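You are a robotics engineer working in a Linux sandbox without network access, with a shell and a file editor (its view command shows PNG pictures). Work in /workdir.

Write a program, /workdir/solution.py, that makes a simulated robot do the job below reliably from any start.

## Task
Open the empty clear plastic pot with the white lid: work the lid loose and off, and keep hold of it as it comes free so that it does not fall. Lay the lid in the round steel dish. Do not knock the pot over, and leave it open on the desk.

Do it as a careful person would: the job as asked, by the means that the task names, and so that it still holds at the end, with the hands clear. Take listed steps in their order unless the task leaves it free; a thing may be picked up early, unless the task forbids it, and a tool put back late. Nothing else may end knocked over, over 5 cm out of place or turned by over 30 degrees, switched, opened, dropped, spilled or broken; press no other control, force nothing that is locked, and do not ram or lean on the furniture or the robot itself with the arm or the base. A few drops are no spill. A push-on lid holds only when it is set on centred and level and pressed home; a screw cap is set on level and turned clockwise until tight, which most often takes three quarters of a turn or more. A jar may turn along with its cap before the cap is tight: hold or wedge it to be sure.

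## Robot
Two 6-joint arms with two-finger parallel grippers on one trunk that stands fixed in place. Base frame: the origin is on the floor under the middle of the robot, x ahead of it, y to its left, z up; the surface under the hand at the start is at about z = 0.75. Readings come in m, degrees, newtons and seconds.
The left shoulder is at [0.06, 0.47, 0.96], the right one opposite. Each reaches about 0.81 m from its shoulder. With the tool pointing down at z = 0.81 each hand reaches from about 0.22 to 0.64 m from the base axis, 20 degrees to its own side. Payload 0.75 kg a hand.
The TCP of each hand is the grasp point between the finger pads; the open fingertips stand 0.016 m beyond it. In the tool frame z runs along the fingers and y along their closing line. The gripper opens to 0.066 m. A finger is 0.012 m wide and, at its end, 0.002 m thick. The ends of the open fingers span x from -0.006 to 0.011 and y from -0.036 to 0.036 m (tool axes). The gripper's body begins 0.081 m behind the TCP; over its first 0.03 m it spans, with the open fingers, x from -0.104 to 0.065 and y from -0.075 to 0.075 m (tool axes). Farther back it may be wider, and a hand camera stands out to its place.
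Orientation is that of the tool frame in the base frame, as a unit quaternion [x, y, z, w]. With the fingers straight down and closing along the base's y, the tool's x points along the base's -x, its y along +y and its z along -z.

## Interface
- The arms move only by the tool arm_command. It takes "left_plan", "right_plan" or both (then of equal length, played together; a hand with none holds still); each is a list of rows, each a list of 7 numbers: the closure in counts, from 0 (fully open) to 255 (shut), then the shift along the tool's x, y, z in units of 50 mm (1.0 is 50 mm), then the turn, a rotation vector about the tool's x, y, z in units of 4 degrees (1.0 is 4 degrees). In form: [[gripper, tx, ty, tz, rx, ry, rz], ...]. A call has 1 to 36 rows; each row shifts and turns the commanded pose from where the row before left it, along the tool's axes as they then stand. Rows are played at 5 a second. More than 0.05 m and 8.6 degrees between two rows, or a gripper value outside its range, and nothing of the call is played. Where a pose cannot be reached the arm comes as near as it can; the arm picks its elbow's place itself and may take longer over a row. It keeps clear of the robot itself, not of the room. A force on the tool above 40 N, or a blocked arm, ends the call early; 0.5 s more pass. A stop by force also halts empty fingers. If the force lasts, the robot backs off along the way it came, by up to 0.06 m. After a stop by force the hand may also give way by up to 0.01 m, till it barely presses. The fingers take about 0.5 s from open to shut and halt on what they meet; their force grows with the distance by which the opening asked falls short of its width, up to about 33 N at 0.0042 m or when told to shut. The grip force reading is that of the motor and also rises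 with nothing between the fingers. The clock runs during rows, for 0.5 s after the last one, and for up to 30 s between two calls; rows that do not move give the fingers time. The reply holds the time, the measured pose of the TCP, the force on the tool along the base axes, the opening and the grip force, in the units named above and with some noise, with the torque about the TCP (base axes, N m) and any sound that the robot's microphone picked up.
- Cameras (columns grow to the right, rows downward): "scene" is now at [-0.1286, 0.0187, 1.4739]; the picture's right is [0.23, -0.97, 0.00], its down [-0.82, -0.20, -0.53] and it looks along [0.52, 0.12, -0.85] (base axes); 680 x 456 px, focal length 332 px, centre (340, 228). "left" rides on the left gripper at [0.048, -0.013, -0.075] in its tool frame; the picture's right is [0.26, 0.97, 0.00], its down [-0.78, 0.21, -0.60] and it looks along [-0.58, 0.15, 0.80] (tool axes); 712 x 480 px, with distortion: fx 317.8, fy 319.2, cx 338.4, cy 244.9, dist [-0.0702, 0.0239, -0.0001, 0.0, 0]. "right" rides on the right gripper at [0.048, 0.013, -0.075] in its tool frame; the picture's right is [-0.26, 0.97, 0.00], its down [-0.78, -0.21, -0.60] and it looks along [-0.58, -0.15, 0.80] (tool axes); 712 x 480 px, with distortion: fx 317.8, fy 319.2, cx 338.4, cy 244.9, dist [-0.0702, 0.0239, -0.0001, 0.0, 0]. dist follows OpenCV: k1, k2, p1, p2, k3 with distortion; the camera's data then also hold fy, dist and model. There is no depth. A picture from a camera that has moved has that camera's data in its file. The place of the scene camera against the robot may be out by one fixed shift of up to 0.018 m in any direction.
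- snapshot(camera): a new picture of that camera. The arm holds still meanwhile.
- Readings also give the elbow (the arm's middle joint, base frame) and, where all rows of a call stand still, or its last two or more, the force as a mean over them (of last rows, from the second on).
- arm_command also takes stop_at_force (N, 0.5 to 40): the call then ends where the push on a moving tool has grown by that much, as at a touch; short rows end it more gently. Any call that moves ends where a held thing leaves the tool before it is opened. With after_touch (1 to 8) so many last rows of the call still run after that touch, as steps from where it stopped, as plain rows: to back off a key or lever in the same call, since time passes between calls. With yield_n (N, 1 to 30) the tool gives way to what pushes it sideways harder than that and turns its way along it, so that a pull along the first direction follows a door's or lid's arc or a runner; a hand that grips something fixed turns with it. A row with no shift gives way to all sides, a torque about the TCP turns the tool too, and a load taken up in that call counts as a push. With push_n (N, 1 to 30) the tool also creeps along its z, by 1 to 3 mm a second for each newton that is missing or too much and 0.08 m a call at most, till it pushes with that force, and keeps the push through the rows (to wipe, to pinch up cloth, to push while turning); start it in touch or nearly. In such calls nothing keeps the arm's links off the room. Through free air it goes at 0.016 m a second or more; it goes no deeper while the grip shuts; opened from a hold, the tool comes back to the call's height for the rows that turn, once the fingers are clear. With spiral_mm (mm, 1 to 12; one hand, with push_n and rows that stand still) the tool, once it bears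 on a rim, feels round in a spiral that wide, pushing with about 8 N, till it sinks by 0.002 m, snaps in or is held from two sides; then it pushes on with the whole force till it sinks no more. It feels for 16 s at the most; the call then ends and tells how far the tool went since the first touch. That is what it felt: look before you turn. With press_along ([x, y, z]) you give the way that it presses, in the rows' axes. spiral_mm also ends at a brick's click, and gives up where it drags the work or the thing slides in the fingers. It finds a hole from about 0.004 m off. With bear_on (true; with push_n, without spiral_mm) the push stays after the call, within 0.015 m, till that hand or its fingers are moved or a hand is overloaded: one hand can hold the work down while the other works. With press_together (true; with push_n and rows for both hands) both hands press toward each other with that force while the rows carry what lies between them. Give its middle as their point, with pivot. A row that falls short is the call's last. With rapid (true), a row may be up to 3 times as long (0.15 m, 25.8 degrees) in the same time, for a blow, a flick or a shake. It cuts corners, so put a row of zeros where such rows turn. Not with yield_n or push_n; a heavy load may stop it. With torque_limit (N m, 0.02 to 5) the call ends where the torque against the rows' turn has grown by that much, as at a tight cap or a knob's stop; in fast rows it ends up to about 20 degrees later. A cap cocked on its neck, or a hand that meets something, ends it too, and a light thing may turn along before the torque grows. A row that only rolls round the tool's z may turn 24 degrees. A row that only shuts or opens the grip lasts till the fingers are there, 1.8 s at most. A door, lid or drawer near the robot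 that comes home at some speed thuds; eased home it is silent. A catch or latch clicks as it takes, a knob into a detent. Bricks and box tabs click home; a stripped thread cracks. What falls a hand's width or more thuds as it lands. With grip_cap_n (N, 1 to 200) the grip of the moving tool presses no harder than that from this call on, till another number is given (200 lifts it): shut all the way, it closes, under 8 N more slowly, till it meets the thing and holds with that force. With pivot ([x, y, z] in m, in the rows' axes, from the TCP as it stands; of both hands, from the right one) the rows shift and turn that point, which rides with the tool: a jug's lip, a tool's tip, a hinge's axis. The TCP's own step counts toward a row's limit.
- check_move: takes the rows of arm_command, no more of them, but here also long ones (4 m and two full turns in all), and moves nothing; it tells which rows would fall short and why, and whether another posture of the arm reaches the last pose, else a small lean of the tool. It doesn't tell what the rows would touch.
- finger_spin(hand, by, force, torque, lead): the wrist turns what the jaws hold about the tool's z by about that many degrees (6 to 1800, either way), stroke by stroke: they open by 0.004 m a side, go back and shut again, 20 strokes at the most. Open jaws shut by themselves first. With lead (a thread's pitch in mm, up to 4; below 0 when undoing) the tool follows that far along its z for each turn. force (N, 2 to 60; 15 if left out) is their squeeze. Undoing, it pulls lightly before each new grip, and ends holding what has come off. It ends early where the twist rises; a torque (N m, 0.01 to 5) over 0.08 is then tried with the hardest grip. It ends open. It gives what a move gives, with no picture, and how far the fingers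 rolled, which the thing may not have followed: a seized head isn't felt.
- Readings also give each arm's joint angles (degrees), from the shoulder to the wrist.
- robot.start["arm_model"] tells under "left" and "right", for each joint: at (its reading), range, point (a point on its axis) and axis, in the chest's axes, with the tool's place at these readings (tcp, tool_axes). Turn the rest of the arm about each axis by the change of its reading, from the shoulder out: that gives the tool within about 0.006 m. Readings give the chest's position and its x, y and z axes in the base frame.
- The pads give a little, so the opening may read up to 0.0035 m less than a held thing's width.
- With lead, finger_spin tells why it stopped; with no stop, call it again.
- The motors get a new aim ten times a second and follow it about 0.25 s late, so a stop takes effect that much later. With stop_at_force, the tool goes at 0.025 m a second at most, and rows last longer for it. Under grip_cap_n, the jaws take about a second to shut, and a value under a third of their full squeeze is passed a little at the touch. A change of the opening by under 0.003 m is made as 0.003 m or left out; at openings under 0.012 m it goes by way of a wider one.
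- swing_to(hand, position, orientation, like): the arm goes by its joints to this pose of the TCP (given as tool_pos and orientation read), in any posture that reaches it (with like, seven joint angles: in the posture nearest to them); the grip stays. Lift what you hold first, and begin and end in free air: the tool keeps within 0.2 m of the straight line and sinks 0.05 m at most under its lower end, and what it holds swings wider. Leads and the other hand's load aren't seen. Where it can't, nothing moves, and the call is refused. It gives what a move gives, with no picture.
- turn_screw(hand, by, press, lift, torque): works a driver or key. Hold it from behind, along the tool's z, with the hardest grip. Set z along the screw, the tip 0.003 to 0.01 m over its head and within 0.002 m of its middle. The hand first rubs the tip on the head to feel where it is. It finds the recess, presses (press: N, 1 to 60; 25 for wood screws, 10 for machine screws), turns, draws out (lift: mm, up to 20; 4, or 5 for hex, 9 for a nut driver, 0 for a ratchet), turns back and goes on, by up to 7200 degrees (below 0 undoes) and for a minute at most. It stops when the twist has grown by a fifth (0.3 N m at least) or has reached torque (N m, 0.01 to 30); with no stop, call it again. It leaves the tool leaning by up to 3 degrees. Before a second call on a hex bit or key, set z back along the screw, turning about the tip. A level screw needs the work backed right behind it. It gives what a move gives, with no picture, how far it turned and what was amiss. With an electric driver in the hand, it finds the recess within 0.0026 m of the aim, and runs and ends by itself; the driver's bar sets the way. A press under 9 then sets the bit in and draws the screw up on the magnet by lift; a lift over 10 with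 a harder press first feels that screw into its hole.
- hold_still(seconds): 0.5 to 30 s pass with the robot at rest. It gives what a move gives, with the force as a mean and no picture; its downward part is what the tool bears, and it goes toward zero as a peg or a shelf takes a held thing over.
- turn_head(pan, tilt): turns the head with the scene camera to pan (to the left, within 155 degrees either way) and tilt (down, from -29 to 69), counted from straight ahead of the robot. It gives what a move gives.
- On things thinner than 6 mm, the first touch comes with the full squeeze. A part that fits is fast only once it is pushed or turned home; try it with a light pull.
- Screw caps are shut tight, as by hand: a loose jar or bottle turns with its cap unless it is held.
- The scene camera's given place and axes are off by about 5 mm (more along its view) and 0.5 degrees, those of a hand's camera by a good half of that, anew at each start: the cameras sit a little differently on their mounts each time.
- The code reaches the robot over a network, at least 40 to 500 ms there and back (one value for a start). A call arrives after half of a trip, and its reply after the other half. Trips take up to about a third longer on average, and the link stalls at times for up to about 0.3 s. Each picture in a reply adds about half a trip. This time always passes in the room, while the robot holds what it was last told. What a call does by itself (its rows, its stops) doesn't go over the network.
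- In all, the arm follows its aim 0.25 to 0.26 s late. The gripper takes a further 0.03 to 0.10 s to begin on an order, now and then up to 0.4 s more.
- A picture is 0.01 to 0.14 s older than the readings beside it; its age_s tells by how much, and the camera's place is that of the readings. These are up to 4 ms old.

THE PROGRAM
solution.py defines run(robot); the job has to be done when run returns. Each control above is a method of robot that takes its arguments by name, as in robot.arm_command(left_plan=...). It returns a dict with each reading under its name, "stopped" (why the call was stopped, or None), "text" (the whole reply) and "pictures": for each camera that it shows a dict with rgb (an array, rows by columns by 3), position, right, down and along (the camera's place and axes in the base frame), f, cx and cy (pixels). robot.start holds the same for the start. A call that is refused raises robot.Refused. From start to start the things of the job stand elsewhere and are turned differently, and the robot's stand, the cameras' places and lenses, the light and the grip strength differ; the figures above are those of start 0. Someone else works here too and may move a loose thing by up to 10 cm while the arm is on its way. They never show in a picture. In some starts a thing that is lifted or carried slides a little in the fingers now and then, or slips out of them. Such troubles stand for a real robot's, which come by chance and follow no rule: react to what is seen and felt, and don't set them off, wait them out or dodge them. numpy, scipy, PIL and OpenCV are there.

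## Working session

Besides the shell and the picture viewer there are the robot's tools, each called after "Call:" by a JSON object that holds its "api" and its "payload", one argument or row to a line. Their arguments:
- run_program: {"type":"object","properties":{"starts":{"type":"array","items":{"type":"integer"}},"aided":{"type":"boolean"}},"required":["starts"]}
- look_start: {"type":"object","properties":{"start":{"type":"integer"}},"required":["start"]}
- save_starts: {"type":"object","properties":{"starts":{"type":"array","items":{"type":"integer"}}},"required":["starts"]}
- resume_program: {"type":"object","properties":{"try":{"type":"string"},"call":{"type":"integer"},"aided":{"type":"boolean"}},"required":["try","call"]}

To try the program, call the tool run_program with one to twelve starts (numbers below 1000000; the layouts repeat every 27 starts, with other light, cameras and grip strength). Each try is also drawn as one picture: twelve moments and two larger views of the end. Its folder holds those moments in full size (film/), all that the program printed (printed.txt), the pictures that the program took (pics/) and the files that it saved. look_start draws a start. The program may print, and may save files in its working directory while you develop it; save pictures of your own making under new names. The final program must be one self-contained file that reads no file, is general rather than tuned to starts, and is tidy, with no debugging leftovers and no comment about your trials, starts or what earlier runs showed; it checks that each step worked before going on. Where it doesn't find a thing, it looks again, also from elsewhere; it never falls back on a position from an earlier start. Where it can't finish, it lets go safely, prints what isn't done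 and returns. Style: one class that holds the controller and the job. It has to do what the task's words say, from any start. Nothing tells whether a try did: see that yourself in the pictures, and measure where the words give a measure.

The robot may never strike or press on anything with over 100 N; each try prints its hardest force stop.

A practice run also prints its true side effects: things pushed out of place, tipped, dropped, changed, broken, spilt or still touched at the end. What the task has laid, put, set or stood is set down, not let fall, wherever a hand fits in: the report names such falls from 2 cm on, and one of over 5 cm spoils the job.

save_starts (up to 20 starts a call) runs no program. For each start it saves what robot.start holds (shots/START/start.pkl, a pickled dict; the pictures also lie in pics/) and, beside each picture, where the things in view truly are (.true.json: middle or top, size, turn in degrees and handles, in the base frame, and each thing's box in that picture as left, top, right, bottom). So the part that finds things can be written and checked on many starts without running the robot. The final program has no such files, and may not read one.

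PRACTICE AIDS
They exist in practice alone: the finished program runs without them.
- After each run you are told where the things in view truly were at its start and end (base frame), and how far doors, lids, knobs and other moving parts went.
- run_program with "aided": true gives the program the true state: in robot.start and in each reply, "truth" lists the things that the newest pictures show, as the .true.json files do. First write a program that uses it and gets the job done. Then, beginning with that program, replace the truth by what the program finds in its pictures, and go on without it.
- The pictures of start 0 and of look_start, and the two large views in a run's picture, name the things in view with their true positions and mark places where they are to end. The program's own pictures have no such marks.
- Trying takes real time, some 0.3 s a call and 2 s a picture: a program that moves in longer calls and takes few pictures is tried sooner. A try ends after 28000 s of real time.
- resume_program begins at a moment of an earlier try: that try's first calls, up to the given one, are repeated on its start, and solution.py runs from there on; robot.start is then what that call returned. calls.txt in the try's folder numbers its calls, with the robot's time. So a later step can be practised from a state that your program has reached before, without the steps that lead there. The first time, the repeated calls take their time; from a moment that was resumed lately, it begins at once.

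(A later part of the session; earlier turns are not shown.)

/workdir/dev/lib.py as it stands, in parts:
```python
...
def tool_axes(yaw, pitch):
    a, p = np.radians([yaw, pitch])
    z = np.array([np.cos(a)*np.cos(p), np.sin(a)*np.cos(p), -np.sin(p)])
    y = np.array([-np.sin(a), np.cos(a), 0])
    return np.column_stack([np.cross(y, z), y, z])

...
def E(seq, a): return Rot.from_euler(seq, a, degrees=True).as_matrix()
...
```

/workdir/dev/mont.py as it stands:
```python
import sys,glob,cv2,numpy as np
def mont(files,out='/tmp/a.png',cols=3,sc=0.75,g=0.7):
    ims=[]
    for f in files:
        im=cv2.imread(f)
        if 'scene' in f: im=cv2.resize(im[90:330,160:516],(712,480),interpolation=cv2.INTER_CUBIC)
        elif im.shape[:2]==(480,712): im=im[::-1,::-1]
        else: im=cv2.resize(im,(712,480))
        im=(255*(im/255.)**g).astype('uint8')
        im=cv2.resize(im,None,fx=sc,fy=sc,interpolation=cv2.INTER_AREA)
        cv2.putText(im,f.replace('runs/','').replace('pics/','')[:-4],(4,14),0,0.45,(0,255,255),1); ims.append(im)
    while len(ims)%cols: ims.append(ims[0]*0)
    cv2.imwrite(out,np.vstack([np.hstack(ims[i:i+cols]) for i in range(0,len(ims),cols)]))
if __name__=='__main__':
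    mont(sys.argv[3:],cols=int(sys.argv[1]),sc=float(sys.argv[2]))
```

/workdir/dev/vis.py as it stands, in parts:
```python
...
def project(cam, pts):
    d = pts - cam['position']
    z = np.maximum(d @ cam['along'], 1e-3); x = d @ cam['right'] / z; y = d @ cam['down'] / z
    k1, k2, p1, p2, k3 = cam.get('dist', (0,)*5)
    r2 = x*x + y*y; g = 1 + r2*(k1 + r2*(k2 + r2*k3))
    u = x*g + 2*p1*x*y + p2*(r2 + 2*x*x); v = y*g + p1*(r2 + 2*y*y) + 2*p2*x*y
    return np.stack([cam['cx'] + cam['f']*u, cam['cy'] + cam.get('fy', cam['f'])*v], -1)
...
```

```bash
cd /workdir; d=$(ls -d runs/* | tail -1); cat $d/printed.txt | cut -c1-250; python3 dev/mont.py 4 0.65 $(ls $d/pics/*.png | tail -n +4)
```

```text
go right 6.5 p [ 0.3494 -0.1824  1.0054] err [-0.6 -2.4  5.4] [ 0.6 -0.6 -0.1] way [-1. -1.  1.] lag [-0.18  0.93  0.11] F [14.1, 10.8, 2.8] op 0.0659
swing left t 9.8 p [0.3907 0.1163 0.9041] err [ -0.6  -0.2 -16.9] F [11.4, -9.9, -7.9] op 0.0659 0.0 q [ 34.   16.9 124.8 -62.9 -37.3  39. ] dq [ 0.18  2.13 -0.31 -0.06  0.6  -0.25]  
cal [0.3 1.6 1.3]
  lid left [0.4492 0.0344 0.8334] [ 0.6 -0.1] q 0.99 0.74 in tool [ 19.   29.5 117.9]
go left 12.3 p [0.4241 0.1025 0.8767] err [-2.2  1.9 -6.7] [0.4 1.2 0.2] way [-1.  1. -1.] lag [0.06 0.22 0.65] F [-11.7, 5.6, 5.0] op 0.0659
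go left 13.8 p [0.4267 0.0998 0.8833] err [ 0.4 -0.8 -0.1] [ 0.   0.1 -0.3] way [ 1. -1. -1.] lag [-0.21  2.16  0.29] F [-1.6, 2.4, -7.6] op 0.0659
cal [0.6 1.1 1.3]
  lid left [0.4484 0.0324 0.8329] [0.4 0.2] q 0.91 0.72 in tool [15.7 -1.  85.5]
go left 16.8 p [0.4293 0.0907 0.7961] err [ 0.5  1.6 -0.8] [ 0.3 -0.2  0.2] way [ 1.  1. -1.] lag [-0.3   0.15  0.48] F [-8.7, 5.8, 7.7] op 0.0659
cal [0.4 1.5 1.3]
  lid left [0.4487 0.0329 0.831 ] [ 0.2 -0.8] q 0.81 0.51 in tool [-57.5  -0.9  40.3]
go left 19.1 p [0.4332 0.0692 0.7982] err [-2.5 -1.2  1.3] [-0.3 -0.4 -0.1] way [ 1.  1. -1.] lag [ 0.01 -0.02  0.94] F [-10.1, 9.5, 6.5] op 0.0659
go left 20.4 p [0.435  0.0684 0.7963] err [-0.7 -2.  -0.6] [-0.1  0.2  0. ] way [-1.  1. -1.] lag [0.33 0.15 0.75] F [-9.9, 8.0, 7.1] op 0.0659
go left 21.8 p [0.4362 0.0718 0.7951] err [ 0.5  1.4 -1.8] [ 0.2  0.3 -0.1] way [-1. -1.  1.] lag [ 0.07  2.35 -0.41] F [9.3, -7.1, -12.7] op 0.0659
go left 23.1 p [0.436  0.072  0.7951] err [ 0.3  1.6 -1.8] [ 0.4  0.3 -0.1] way [ 1. -1.  1.] lag [-0.21  2.42 -0.44] F [9.5, -5.5, -10.0] op 0.0659
  lid left [0.4476 0.0332 0.8308] [ 0.8 -1.3] q 0.75 0.55 in tool [-49.6  -2.1  21.2]
go left 26.6 p [0.4489 0.0315 0.7966] err [ 0.9 -0.8 -0.3] [-0.3 -0.6 -0.1] way [ 1.  1. -1.] lag [-0.2   0.45  0.56] F [-11.1, 11.4, 7.9] op 0.0659
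  lid left [0.4441 0.0389 0.8237] [  4.5 -14.1] q 0.15 0.19 in tool [-21.1  -2.2 -19. ]
in 26.6 ([0.4489, 0.0315, 0.7966], [-11.1, 11.4, 7.9], [-0.31, -0.06, -0.11], 0.0659, 0.0) ([0.3489, -0.1837, 1.0066], [4.0, 3.5, -2.0], [-0.1, 0.12, 0.04], 0.0659, 0.0) None []
      [([0.424, 0.022, 0.791], 53.0, 0), ([0.424, 0.022, 0.831], 53.0, 0)]
grip 28.8 ([0.4493, 0.0305, 0.7971], [-9.0, 7.7, 6.5], [-0.28, -0.07, -0.04], 0.0538, 19.9) ([0.349, -0.1837, 1.007], [3.7, 2.3, -1.8], [-0.07, 0.05, 0.01], 0.0659, 0.2) None []
      [([0.428, 0.023, 0.791], 55.0, 0), ([0.428, 0.023, 0.831], 55.0, 0)]
  lid left [0.4414 0.0397 0.837 ] [-3.7  6.4] q 0.33 0.21 in tool [-31.7  -4.5 -26.7]
go right 33.3 p [ 0.415  -0.01    0.9232] err [-0.5 -3.2  2.2] [-0.2 -0.5 -0.1] way [ 1.  1. -1.] lag [-0.2  -1.11  1.24] F [-14.1, -16.2, -1.5] op 0.0659
cal [ 1.5  1.4 -1.7]
  lid right [0.427  0.0264 0.8384] [ 1.5 -1.3] q 1.00 0.79 in tool [ 9.2 -0.3 92.7]
go right 36.0 p [0.4239 0.016  0.8765] err [-0.2 -0.8 -1.9] [-0.5  0.5  0.1] way [ 1.  1. -1.] lag [-0.27 -0.74  0.71] F [-14.1, -17.5, 1.5] op 0.0659
go right 37.3 p [0.4244 0.0179 0.8768] err [ 0.3  1.1 -1.6] [-0.   0.1 -0.1] way [ 0. -1.  1.] lag [-0.21  1.25 -0.18] F [11.8, 12.4, -1.6] op 0.0659
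cal [ 1.2  1.5 -1.5]
  lid right [0.4273 0.0255 0.8372] [ 1.5 -1.7] q 0.95 0.80 in tool [12.8 -0.6 38.4]
go right 39.3 p [0.4207 0.0127 0.8613] err [-2.7  3.3 -3.2] [-0.1 -0.2  0.2] way [-1. -1.  1.] lag [ 0.33  1.68 -0.33] F [15.1, 17.2, -2.3] op 0.0659
go right 40.7 p [0.4244 0.0078 0.8603] err [ 1.  -1.6 -4.2] [0.  0.3 0.1] way [-1. -1.  1.] lag [ 0.04  2.05 -0.14] F [12.8, 12.8, -6.8] op 0.0659
go right 42.0 p [0.4226 0.0092 0.8653] err [-0.8 -0.2  0.8] [0.3 0.1 0.1] way [ 1. -1. -1.] lag [-0.33  1.85  1.  ] F [2.7, 2.0, -8.3] op 0.0659
cal [ 1.3  1.8 -1.4]
  lid right [0.4287 0.0247 0.8373] [ 1.3 -1.8] q 0.96 0.79 in tool [ 0.4 -2.5 32.5]
go right 45.5 p [0.4294 0.022  0.8474] err [ 1.2 -0.7  6.7] [ 0.  -0.2  0.1] way [ 1.  1. -1.] lag [-0.47 -1.33  0.74] F [-14.8, -20.6, 8.7] op 0.0659
go right 47.0 p [0.4309 0.0229 0.8472] err [2.7 0.2 6.5] [ 0.2 -0.4 -0.1] way [1. 1. 1.] lag [-0.62 -1.74 -0.59] F [-0.1, -6.3, 13.8] op 0.0659
go right 48.5 p [0.4313 0.0234 0.8464] err [3.1 0.7 5.7] [ 0.7 -0.4 -0.4] way [1. 1. 1.] lag [-0.79 -2.14 -0.72] F [-1.8, -6.8, 16.0] op 0.0659
go right 50.1 p [0.4312 0.0236 0.846 ] err [3.  0.9 5.3] [ 0.8 -0.5 -0.6] way [1. 1. 1.] lag [-0.9  -2.58 -0.66] F [6.4, -0.6, 20.8] op 0.0659
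  lid right [0.4319 0.0281 0.8366] [ 1.3 -2.1] q 0.90 0.78 in tool [ 1.2  0.4 10.4]
in 50.1 ([0.4535, 0.0329, 0.7962], [-2.5, 6.5, 4.3], [-0.41, -0.54, -0.38], 0.0538, 18.9) ([0.4312, 0.0236, 0.846], [6.4, -0.6, 20.8], [-0.34, 0.85, 0.48], 0.0659, 0.1) None []
      [([0.432, 0.025, 0.791], 55.0, 0), ([0.432, 0.025, 0.831], 55.0, 0)]
grip 52.7 ([0.4519, 0.0319, 0.7957], [-2.4, 6.0, 5.1], [0.18, -0.3, -0.06], 0.0538, 19.6) ([0.43, 0.0228, 0.8396], [2.7, -1.8, 14.1], [-0.28, 0.18, 0.22], 0.0598, 18.2) None []
      [([0.43, 0.024, 0.791], 55.0, 0), ([0.431, 0.024, 0.831], 55.0, 0)]
  lid right [0.4309 0.0273 0.8362] [ 1.3 -2. ] q 0.91 0.78 in tool [-2.1  0.3  5.2]
pull 54.7 ([0.4518, 0.0317, 0.7957], [-2.9, 4.7, 4.8], [0.26, -0.23, -0.06], 0.0538, 19.9) ([0.4299, 0.0226, 0.8394], [1.7, -3.1, 10.1], [0.31, -0.3, -0.11], 0.0598, 18.6) None []
      [([0.43, 0.024, 0.791], 55.0, 0), ([0.43, 0.024, 0.831], 54.0, 0)]
pull 55.8 ([0.4514, 0.0314, 0.7959], [-2.2, 3.3, 4.2], [0.08, -0.29, -0.12], 0.0538, 19.6) ([0.4296, 0.0221, 0.8394], [5.8, 1.5, 8.0], [0.31, -0.38, -0.11], 0.0598, 18.0) None []
      [([0.43, 0.024, 0.791], 55.0, 0), ([0.43, 0.024, 0.831], 54.0, 0)]
pull 57.0 ([0.4503, 0.0301, 0.796], [-2.1, 3.4, 4.0], [0.22, -0.28, -0.06], 0.0538, 19.0) ([0.4282, 0.0211, 0.8395], [3.6, 1.5, 4.8], [0.32, -0.49, -0.2], 0.0595, 18.1) None []
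      [([0.429, 0.023, 0.791], 55.0, 0), ([0.429, 0.023, 0.831], 54.0, 0)]
pull 58.1 ([0.4496, 0.0293, 0.796], [-3.0, 2.1, 4.8], [0.32, -0.26, 0.0], 0.0538, 19.2) ([0.4273, 0.0202, 0.8396], [-0.3, -2.8, 3.2], [0.35, -0.51, -0.17], 0.0595, 18.0) None []
      [([0.428, 0.022, 0.791], 54.0, 0), ([0.428, 0.022, 0.831], 54.0, 0)]
pull 59.2 ([0.448, 0.028, 0.7961], [-2.7, 0.6, 4.2], [0.46, -0.22, 0.14], 0.0538, 19.7) ([0.4259, 0.0191, 0.8398], [1.2, -1.7, -0.4], [0.31, -0.57, -0.23], 0.0595, 17.7) None []
      [([0.427, 0.021, 0.791], 54.0, 0), ([0.427, 0.02, 0.831], 54.0, 1)]
pull 60.4 ([0.4466, 0.0266, 0.7964], [-3.1, 0.7, 4.2], [0.44, -0.16, 0.12], 0.0538, 18.9) ([0.4248, 0.0178, 0.8397], [-3.9, -7.4, -3.3], [0.31, -0.49, -0.22], 0.0595, 17.2) None []
      [([0.425, 0.019, 0.791], 54.0, 1), ([0.425, 0.019, 0.831], 54.0, 1)]
pull 61.5 ([0.446, 0.0259, 0.7963], [-4.4, -0.5, 4.9], [0.43, -0.16, 0.23], 0.0538, 19.6) ([0.4238, 0.0172, 0.8399], [5.5, 2.1, -4.7], [0.3, -0.5, -0.21], 0.0595, 17.7) None []
      [([0.424, 0.019, 0.791], 54.0, 1), ([0.425, 0.018, 0.831], 54.0, 1)]
pull 62.7 ([0.4448, 0.025, 0.7964], [-2.7, -2.3, 3.8], [0.33, -0.1, 0.2], 0.0538, 19.6) ([0.4228, 0.0161, 0.8403], [5.1, 2.2, -7.4], [0.35, -0.46, -0.2], 0.0595, 17.8) None []
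      [([0.423, 0.018, 0.791], 54.0, 1), ([0.424, 0.017, 0.831], 54.0, 1)]
pull 63.8 ([0.4435, 0.0238, 0.7965], [-3.7, -2.8, 3.3], [0.29, -0.04, 0.25], 0.0538, 18.9) ([0.4215, 0.0146, 0.8403], [3.9, 1.7, -10.1], [0.41, -0.41, -0.16], 0.0595, 17.4) None []
      [([0.422, 0.016, 0.792], 54.0, 1), ([0.422, 0.016, 0.831], 54.0, 1)]
pull 65.0 ([0.4426, 0.023, 0.7967], [-4.5, -2.8, 4.8], [0.28, -0.07, 0.25], 0.0538, 19.7) ([0.4207, 0.0137, 0.8406], [7.2, 5.2, -11.4], [0.4, -0.31, -0.16], 0.0595, 17.1) None []
      [([0.421, 0.016, 0.792], 54.0, 2), ([0.421, 0.015, 0.832], 53.0, 2)]
pull 66.1 ([0.443, 0.0235, 0.7966], [-3.4, -2.6, 3.4], [0.04, -0.14, 0.04], 0.0538, 19.6) ([0.4196, 0.0136, 0.8444], [5.1, 0.9, -10.8], [0.32, -0.27, -0.14], 0.0595, 17.7) None ['pop']
      [([0.421, 0.016, 0.792], 54.0, 1), ([0.42, 0.015, 0.835], 53.0, 1)]
pull 67.3 ([0.4434, 0.0241, 0.7964], [-2.7, -1.8, 3.1], [-0.12, -0.11, -0.09], 0.0538, 19.5) ([0.4191, 0.0136, 0.8469], [4.0, 0.8, -11.6], [0.35, -0.27, -0.09], 0.0595, 18.0) None []
      [([0.422, 0.017, 0.792], 54.0, 1), ([0.42, 0.015, 0.838], 53.0, 1)]
pull 68.4 ([0.4439, 0.0245, 0.7962], [-2.8, -0.7, 4.0], [0.06, -0.14, -0.02], 0.0538, 19.8) ([0.4185, 0.0131, 0.8515], [4.0, 0.0, -12.1], [0.31, -0.31, -0.11], 0.0595, 17.0) None []
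      [([0.422, 0.017, 0.791], 54.0, 1), ([0.419, 0.014, 0.843], 54.0, 1)]
pull 69.6 ([0.444, 0.0246, 0.7962], [-4.1, -1.1, 4.1], [0.11, -0.13, -0.06], 0.0538, 20.1) ([0.4185, 0.013, 0.8539], [0.8, -2.2, -12.1], [0.29, -0.21, -0.1], 0.0595, 17.9) None []
      [([0.422, 0.017, 0.791], 54.0, 1), ([0.419, 0.014, 0.845], 53.0, 1)]
pull 70.7 ([0.448, 0.028, 0.7965], [-0.8, 0.8, 2.4], [-0.09, -0.1, -0.22], 0.0538, 19.5) ([0.4149, 0.0156, 0.8643], [-1.8, -1.5, -9.8], [0.17, -0.35, -0.05], 0.0595, 18.3) None []
      [([0.426, 0.021, 0.791], 55.0, 1), ([0.416, 0.017, 0.855], 54.0, 1)]
pull 71.9 ([0.4481, 0.028, 0.7964], [-1.1, -0.2, 3.2], [-0.03, -0.07, -0.14], 0.0538, 19.4) ([0.4148, 0.0163, 0.8688], [-1.4, -2.7, -10.1], [0.27, -0.28, -0.1], 0.0595, 17.5) None []
      [([0.426, 0.021, 0.791], 55.0, 1), ([0.416, 0.018, 0.86], 54.0, 2)]
pull 73.0 ([0.4482, 0.0281, 0.7964], [-0.6, -0.2, 2.8], [-0.02, -0.08, -0.13], 0.0538, 19.2) ([0.4147, 0.0164, 0.8736], [-1.5, -2.7, -10.2], [0.33, -0.2, -0.09], 0.0595, 17.4) None []
      [([0.427, 0.021, 0.791], 55.0, 1), ([0.416, 0.018, 0.865], 54.0, 2)]
pull 74.2 ([0.4483, 0.0281, 0.7964], [-1.2, 0.7, 2.9], [-0.03, -0.07, -0.16], 0.0538, 19.4) ([0.4148, 0.017, 0.8785], [-0.1, -2.3, -9.5], [0.36, -0.23, -0.1], 0.0595, 17.9) None []
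      [([0.427, 0.021, 0.791], 55.0, 1), ([0.416, 0.018, 0.869], 54.0, 2)]
pull 75.3 ([0.4483, 0.0282, 0.7964], [-0.9, -0.4, 3.4], [-0.03, -0.08, -0.16], 0.0538, 19.5) ([0.4147, 0.0169, 0.8822], [-0.9, -1.3, -10.3], [0.32, -0.24, -0.14], 0.0595, 17.5) None []
      [([0.427, 0.021, 0.791], 55.0, 1), ([0.416, 0.018, 0.873], 54.0, 2)]
pull 76.5 ([0.4484, 0.0282, 0.7963], [-0.8, 0.1, 3.1], [0.05, -0.06, -0.11], 0.0538, 19.7) ([0.4147, 0.017, 0.8883], [-1.5, -1.7, -9.4], [0.33, -0.26, -0.14], 0.0595, 18.0) None []
      [([0.427, 0.021, 0.791], 55.0, 1), ([0.416, 0.018, 0.879], 54.0, 2)]
pull 77.6 ([0.4485, 0.0283, 0.7963], [-0.8, 0.6, 3.9], [0.01, -0.11, -0.1], 0.0538, 19.1) ([0.4152, 0.0173, 0.8932], [-1.4, -2.4, -10.6], [0.32, -0.22, -0.12], 0.0595, 17.5) None []
      [([0.427, 0.021, 0.791], 55.0, 1), ([0.416, 0.019, 0.884], 54.0, 2)]
pull 78.8 ([0.4485, 0.0283, 0.7963], [-0.5, 1.2, 2.5], [0.0, -0.09, -0.08], 0.0538, 19.3) ([0.4153, 0.0175, 0.899], [-0.7, -2.3, -9.1], [0.32, -0.26, -0.11], 0.0595, 17.7) None []
      [([0.427, 0.021, 0.791], 55.0, 0), ([0.417, 0.019, 0.89], 54.0, 2)]
```

View /tmp/a.png

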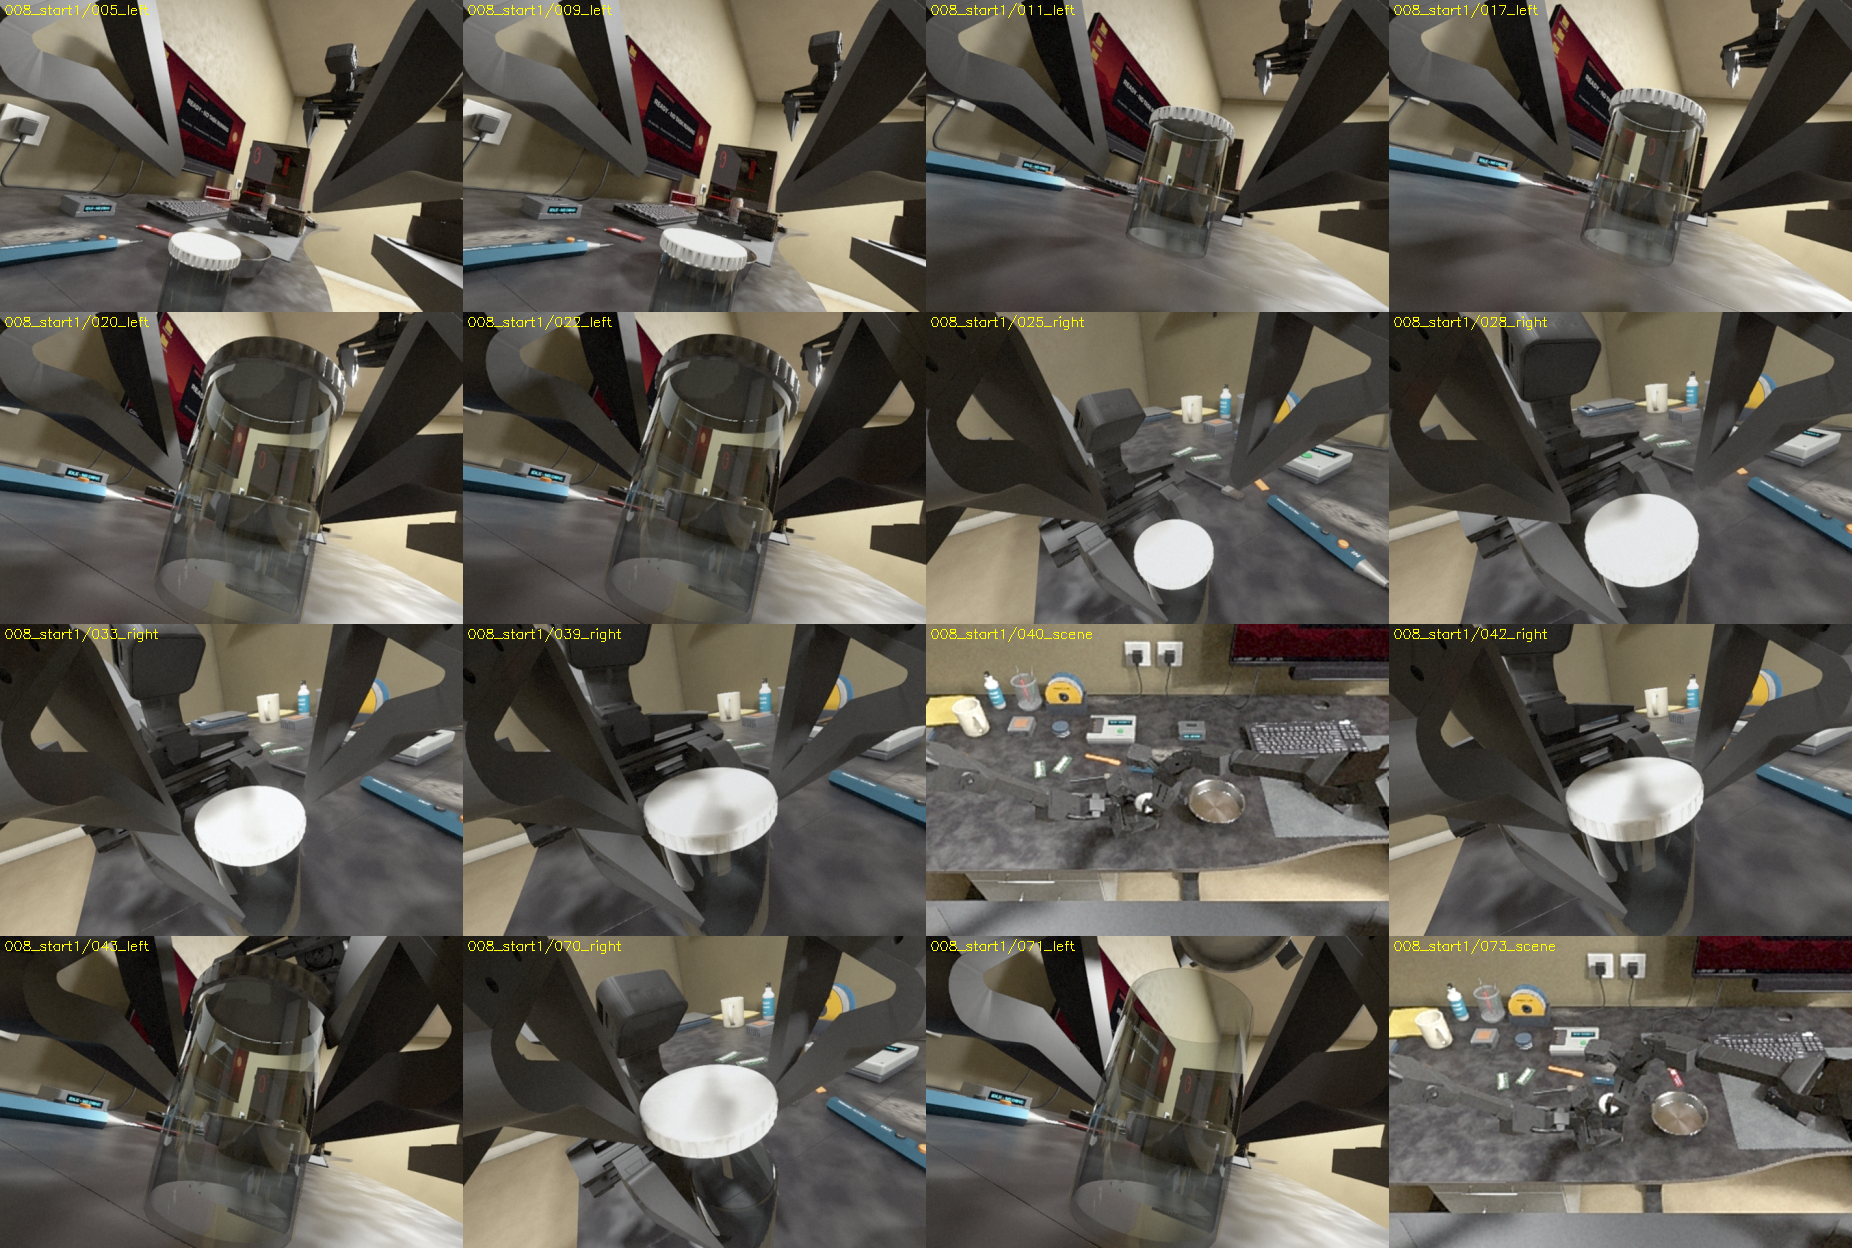

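```bash
cd /workdir; cat > /tmp/t.py <<'EOF'
exec(open('dev/lib.py').read()); exec(open('dev/vis.py').read())
import glob,itertools
def box(c,h,tilt=0):
    P=np.array(list(itertools.product((-1,1),repeat=3)))*h
    return P@E('Y',tilt).T+c
def draw(im,cam,P,col,sc):
    uv=(project(cam,P)+.5)*sc
    for i in range(8):
        for b in (1,2,4):
            if i&b==0: cv2.line(im,tuple(uv[i].astype(int)),tuple(uv[i|b].astype(int)),col)
B1=box([-0.0825-0.0115*np.sin(.436),0,-0.1046-0.0115*np.cos(.436)],[0.021,0.021,0.0115],25)
B2=box([0,0,-0.088],[0.035,0.06,0.007])
out=[]
for f in ('snap07_right','snap08_right','snap10_right','snap14_right'):
    cam=pickle.load(open(f'runs/008_start1/{f}.pkl','rb'))['pictures']['right']
    RL=tool_axes(-70.9,25); p=np.array([0.4275,0.025,0.8372-0.036])
    if '10' in f: p+=[0.004,0.003,0]
    im=(255*(cam['rgb'][...,::-1]/255.)**.5).astype('uint8'); im=cv2.resize(im,None,fx=1.25,fy=1.25)
    draw(im,cam,B1@RL.T+p,(0,255,0),1.25); draw(im,cam,B2@RL.T+p,(0,255,255),1.25)
    out.append(im[::-1,::-1])
cv2.imwrite('/tmp/a.png',np.vstack([np.hstack(out[:2]),np.hstack(out[2:])]))
EOF
python3 /tmp/t.py
```

```text
(no output)
```

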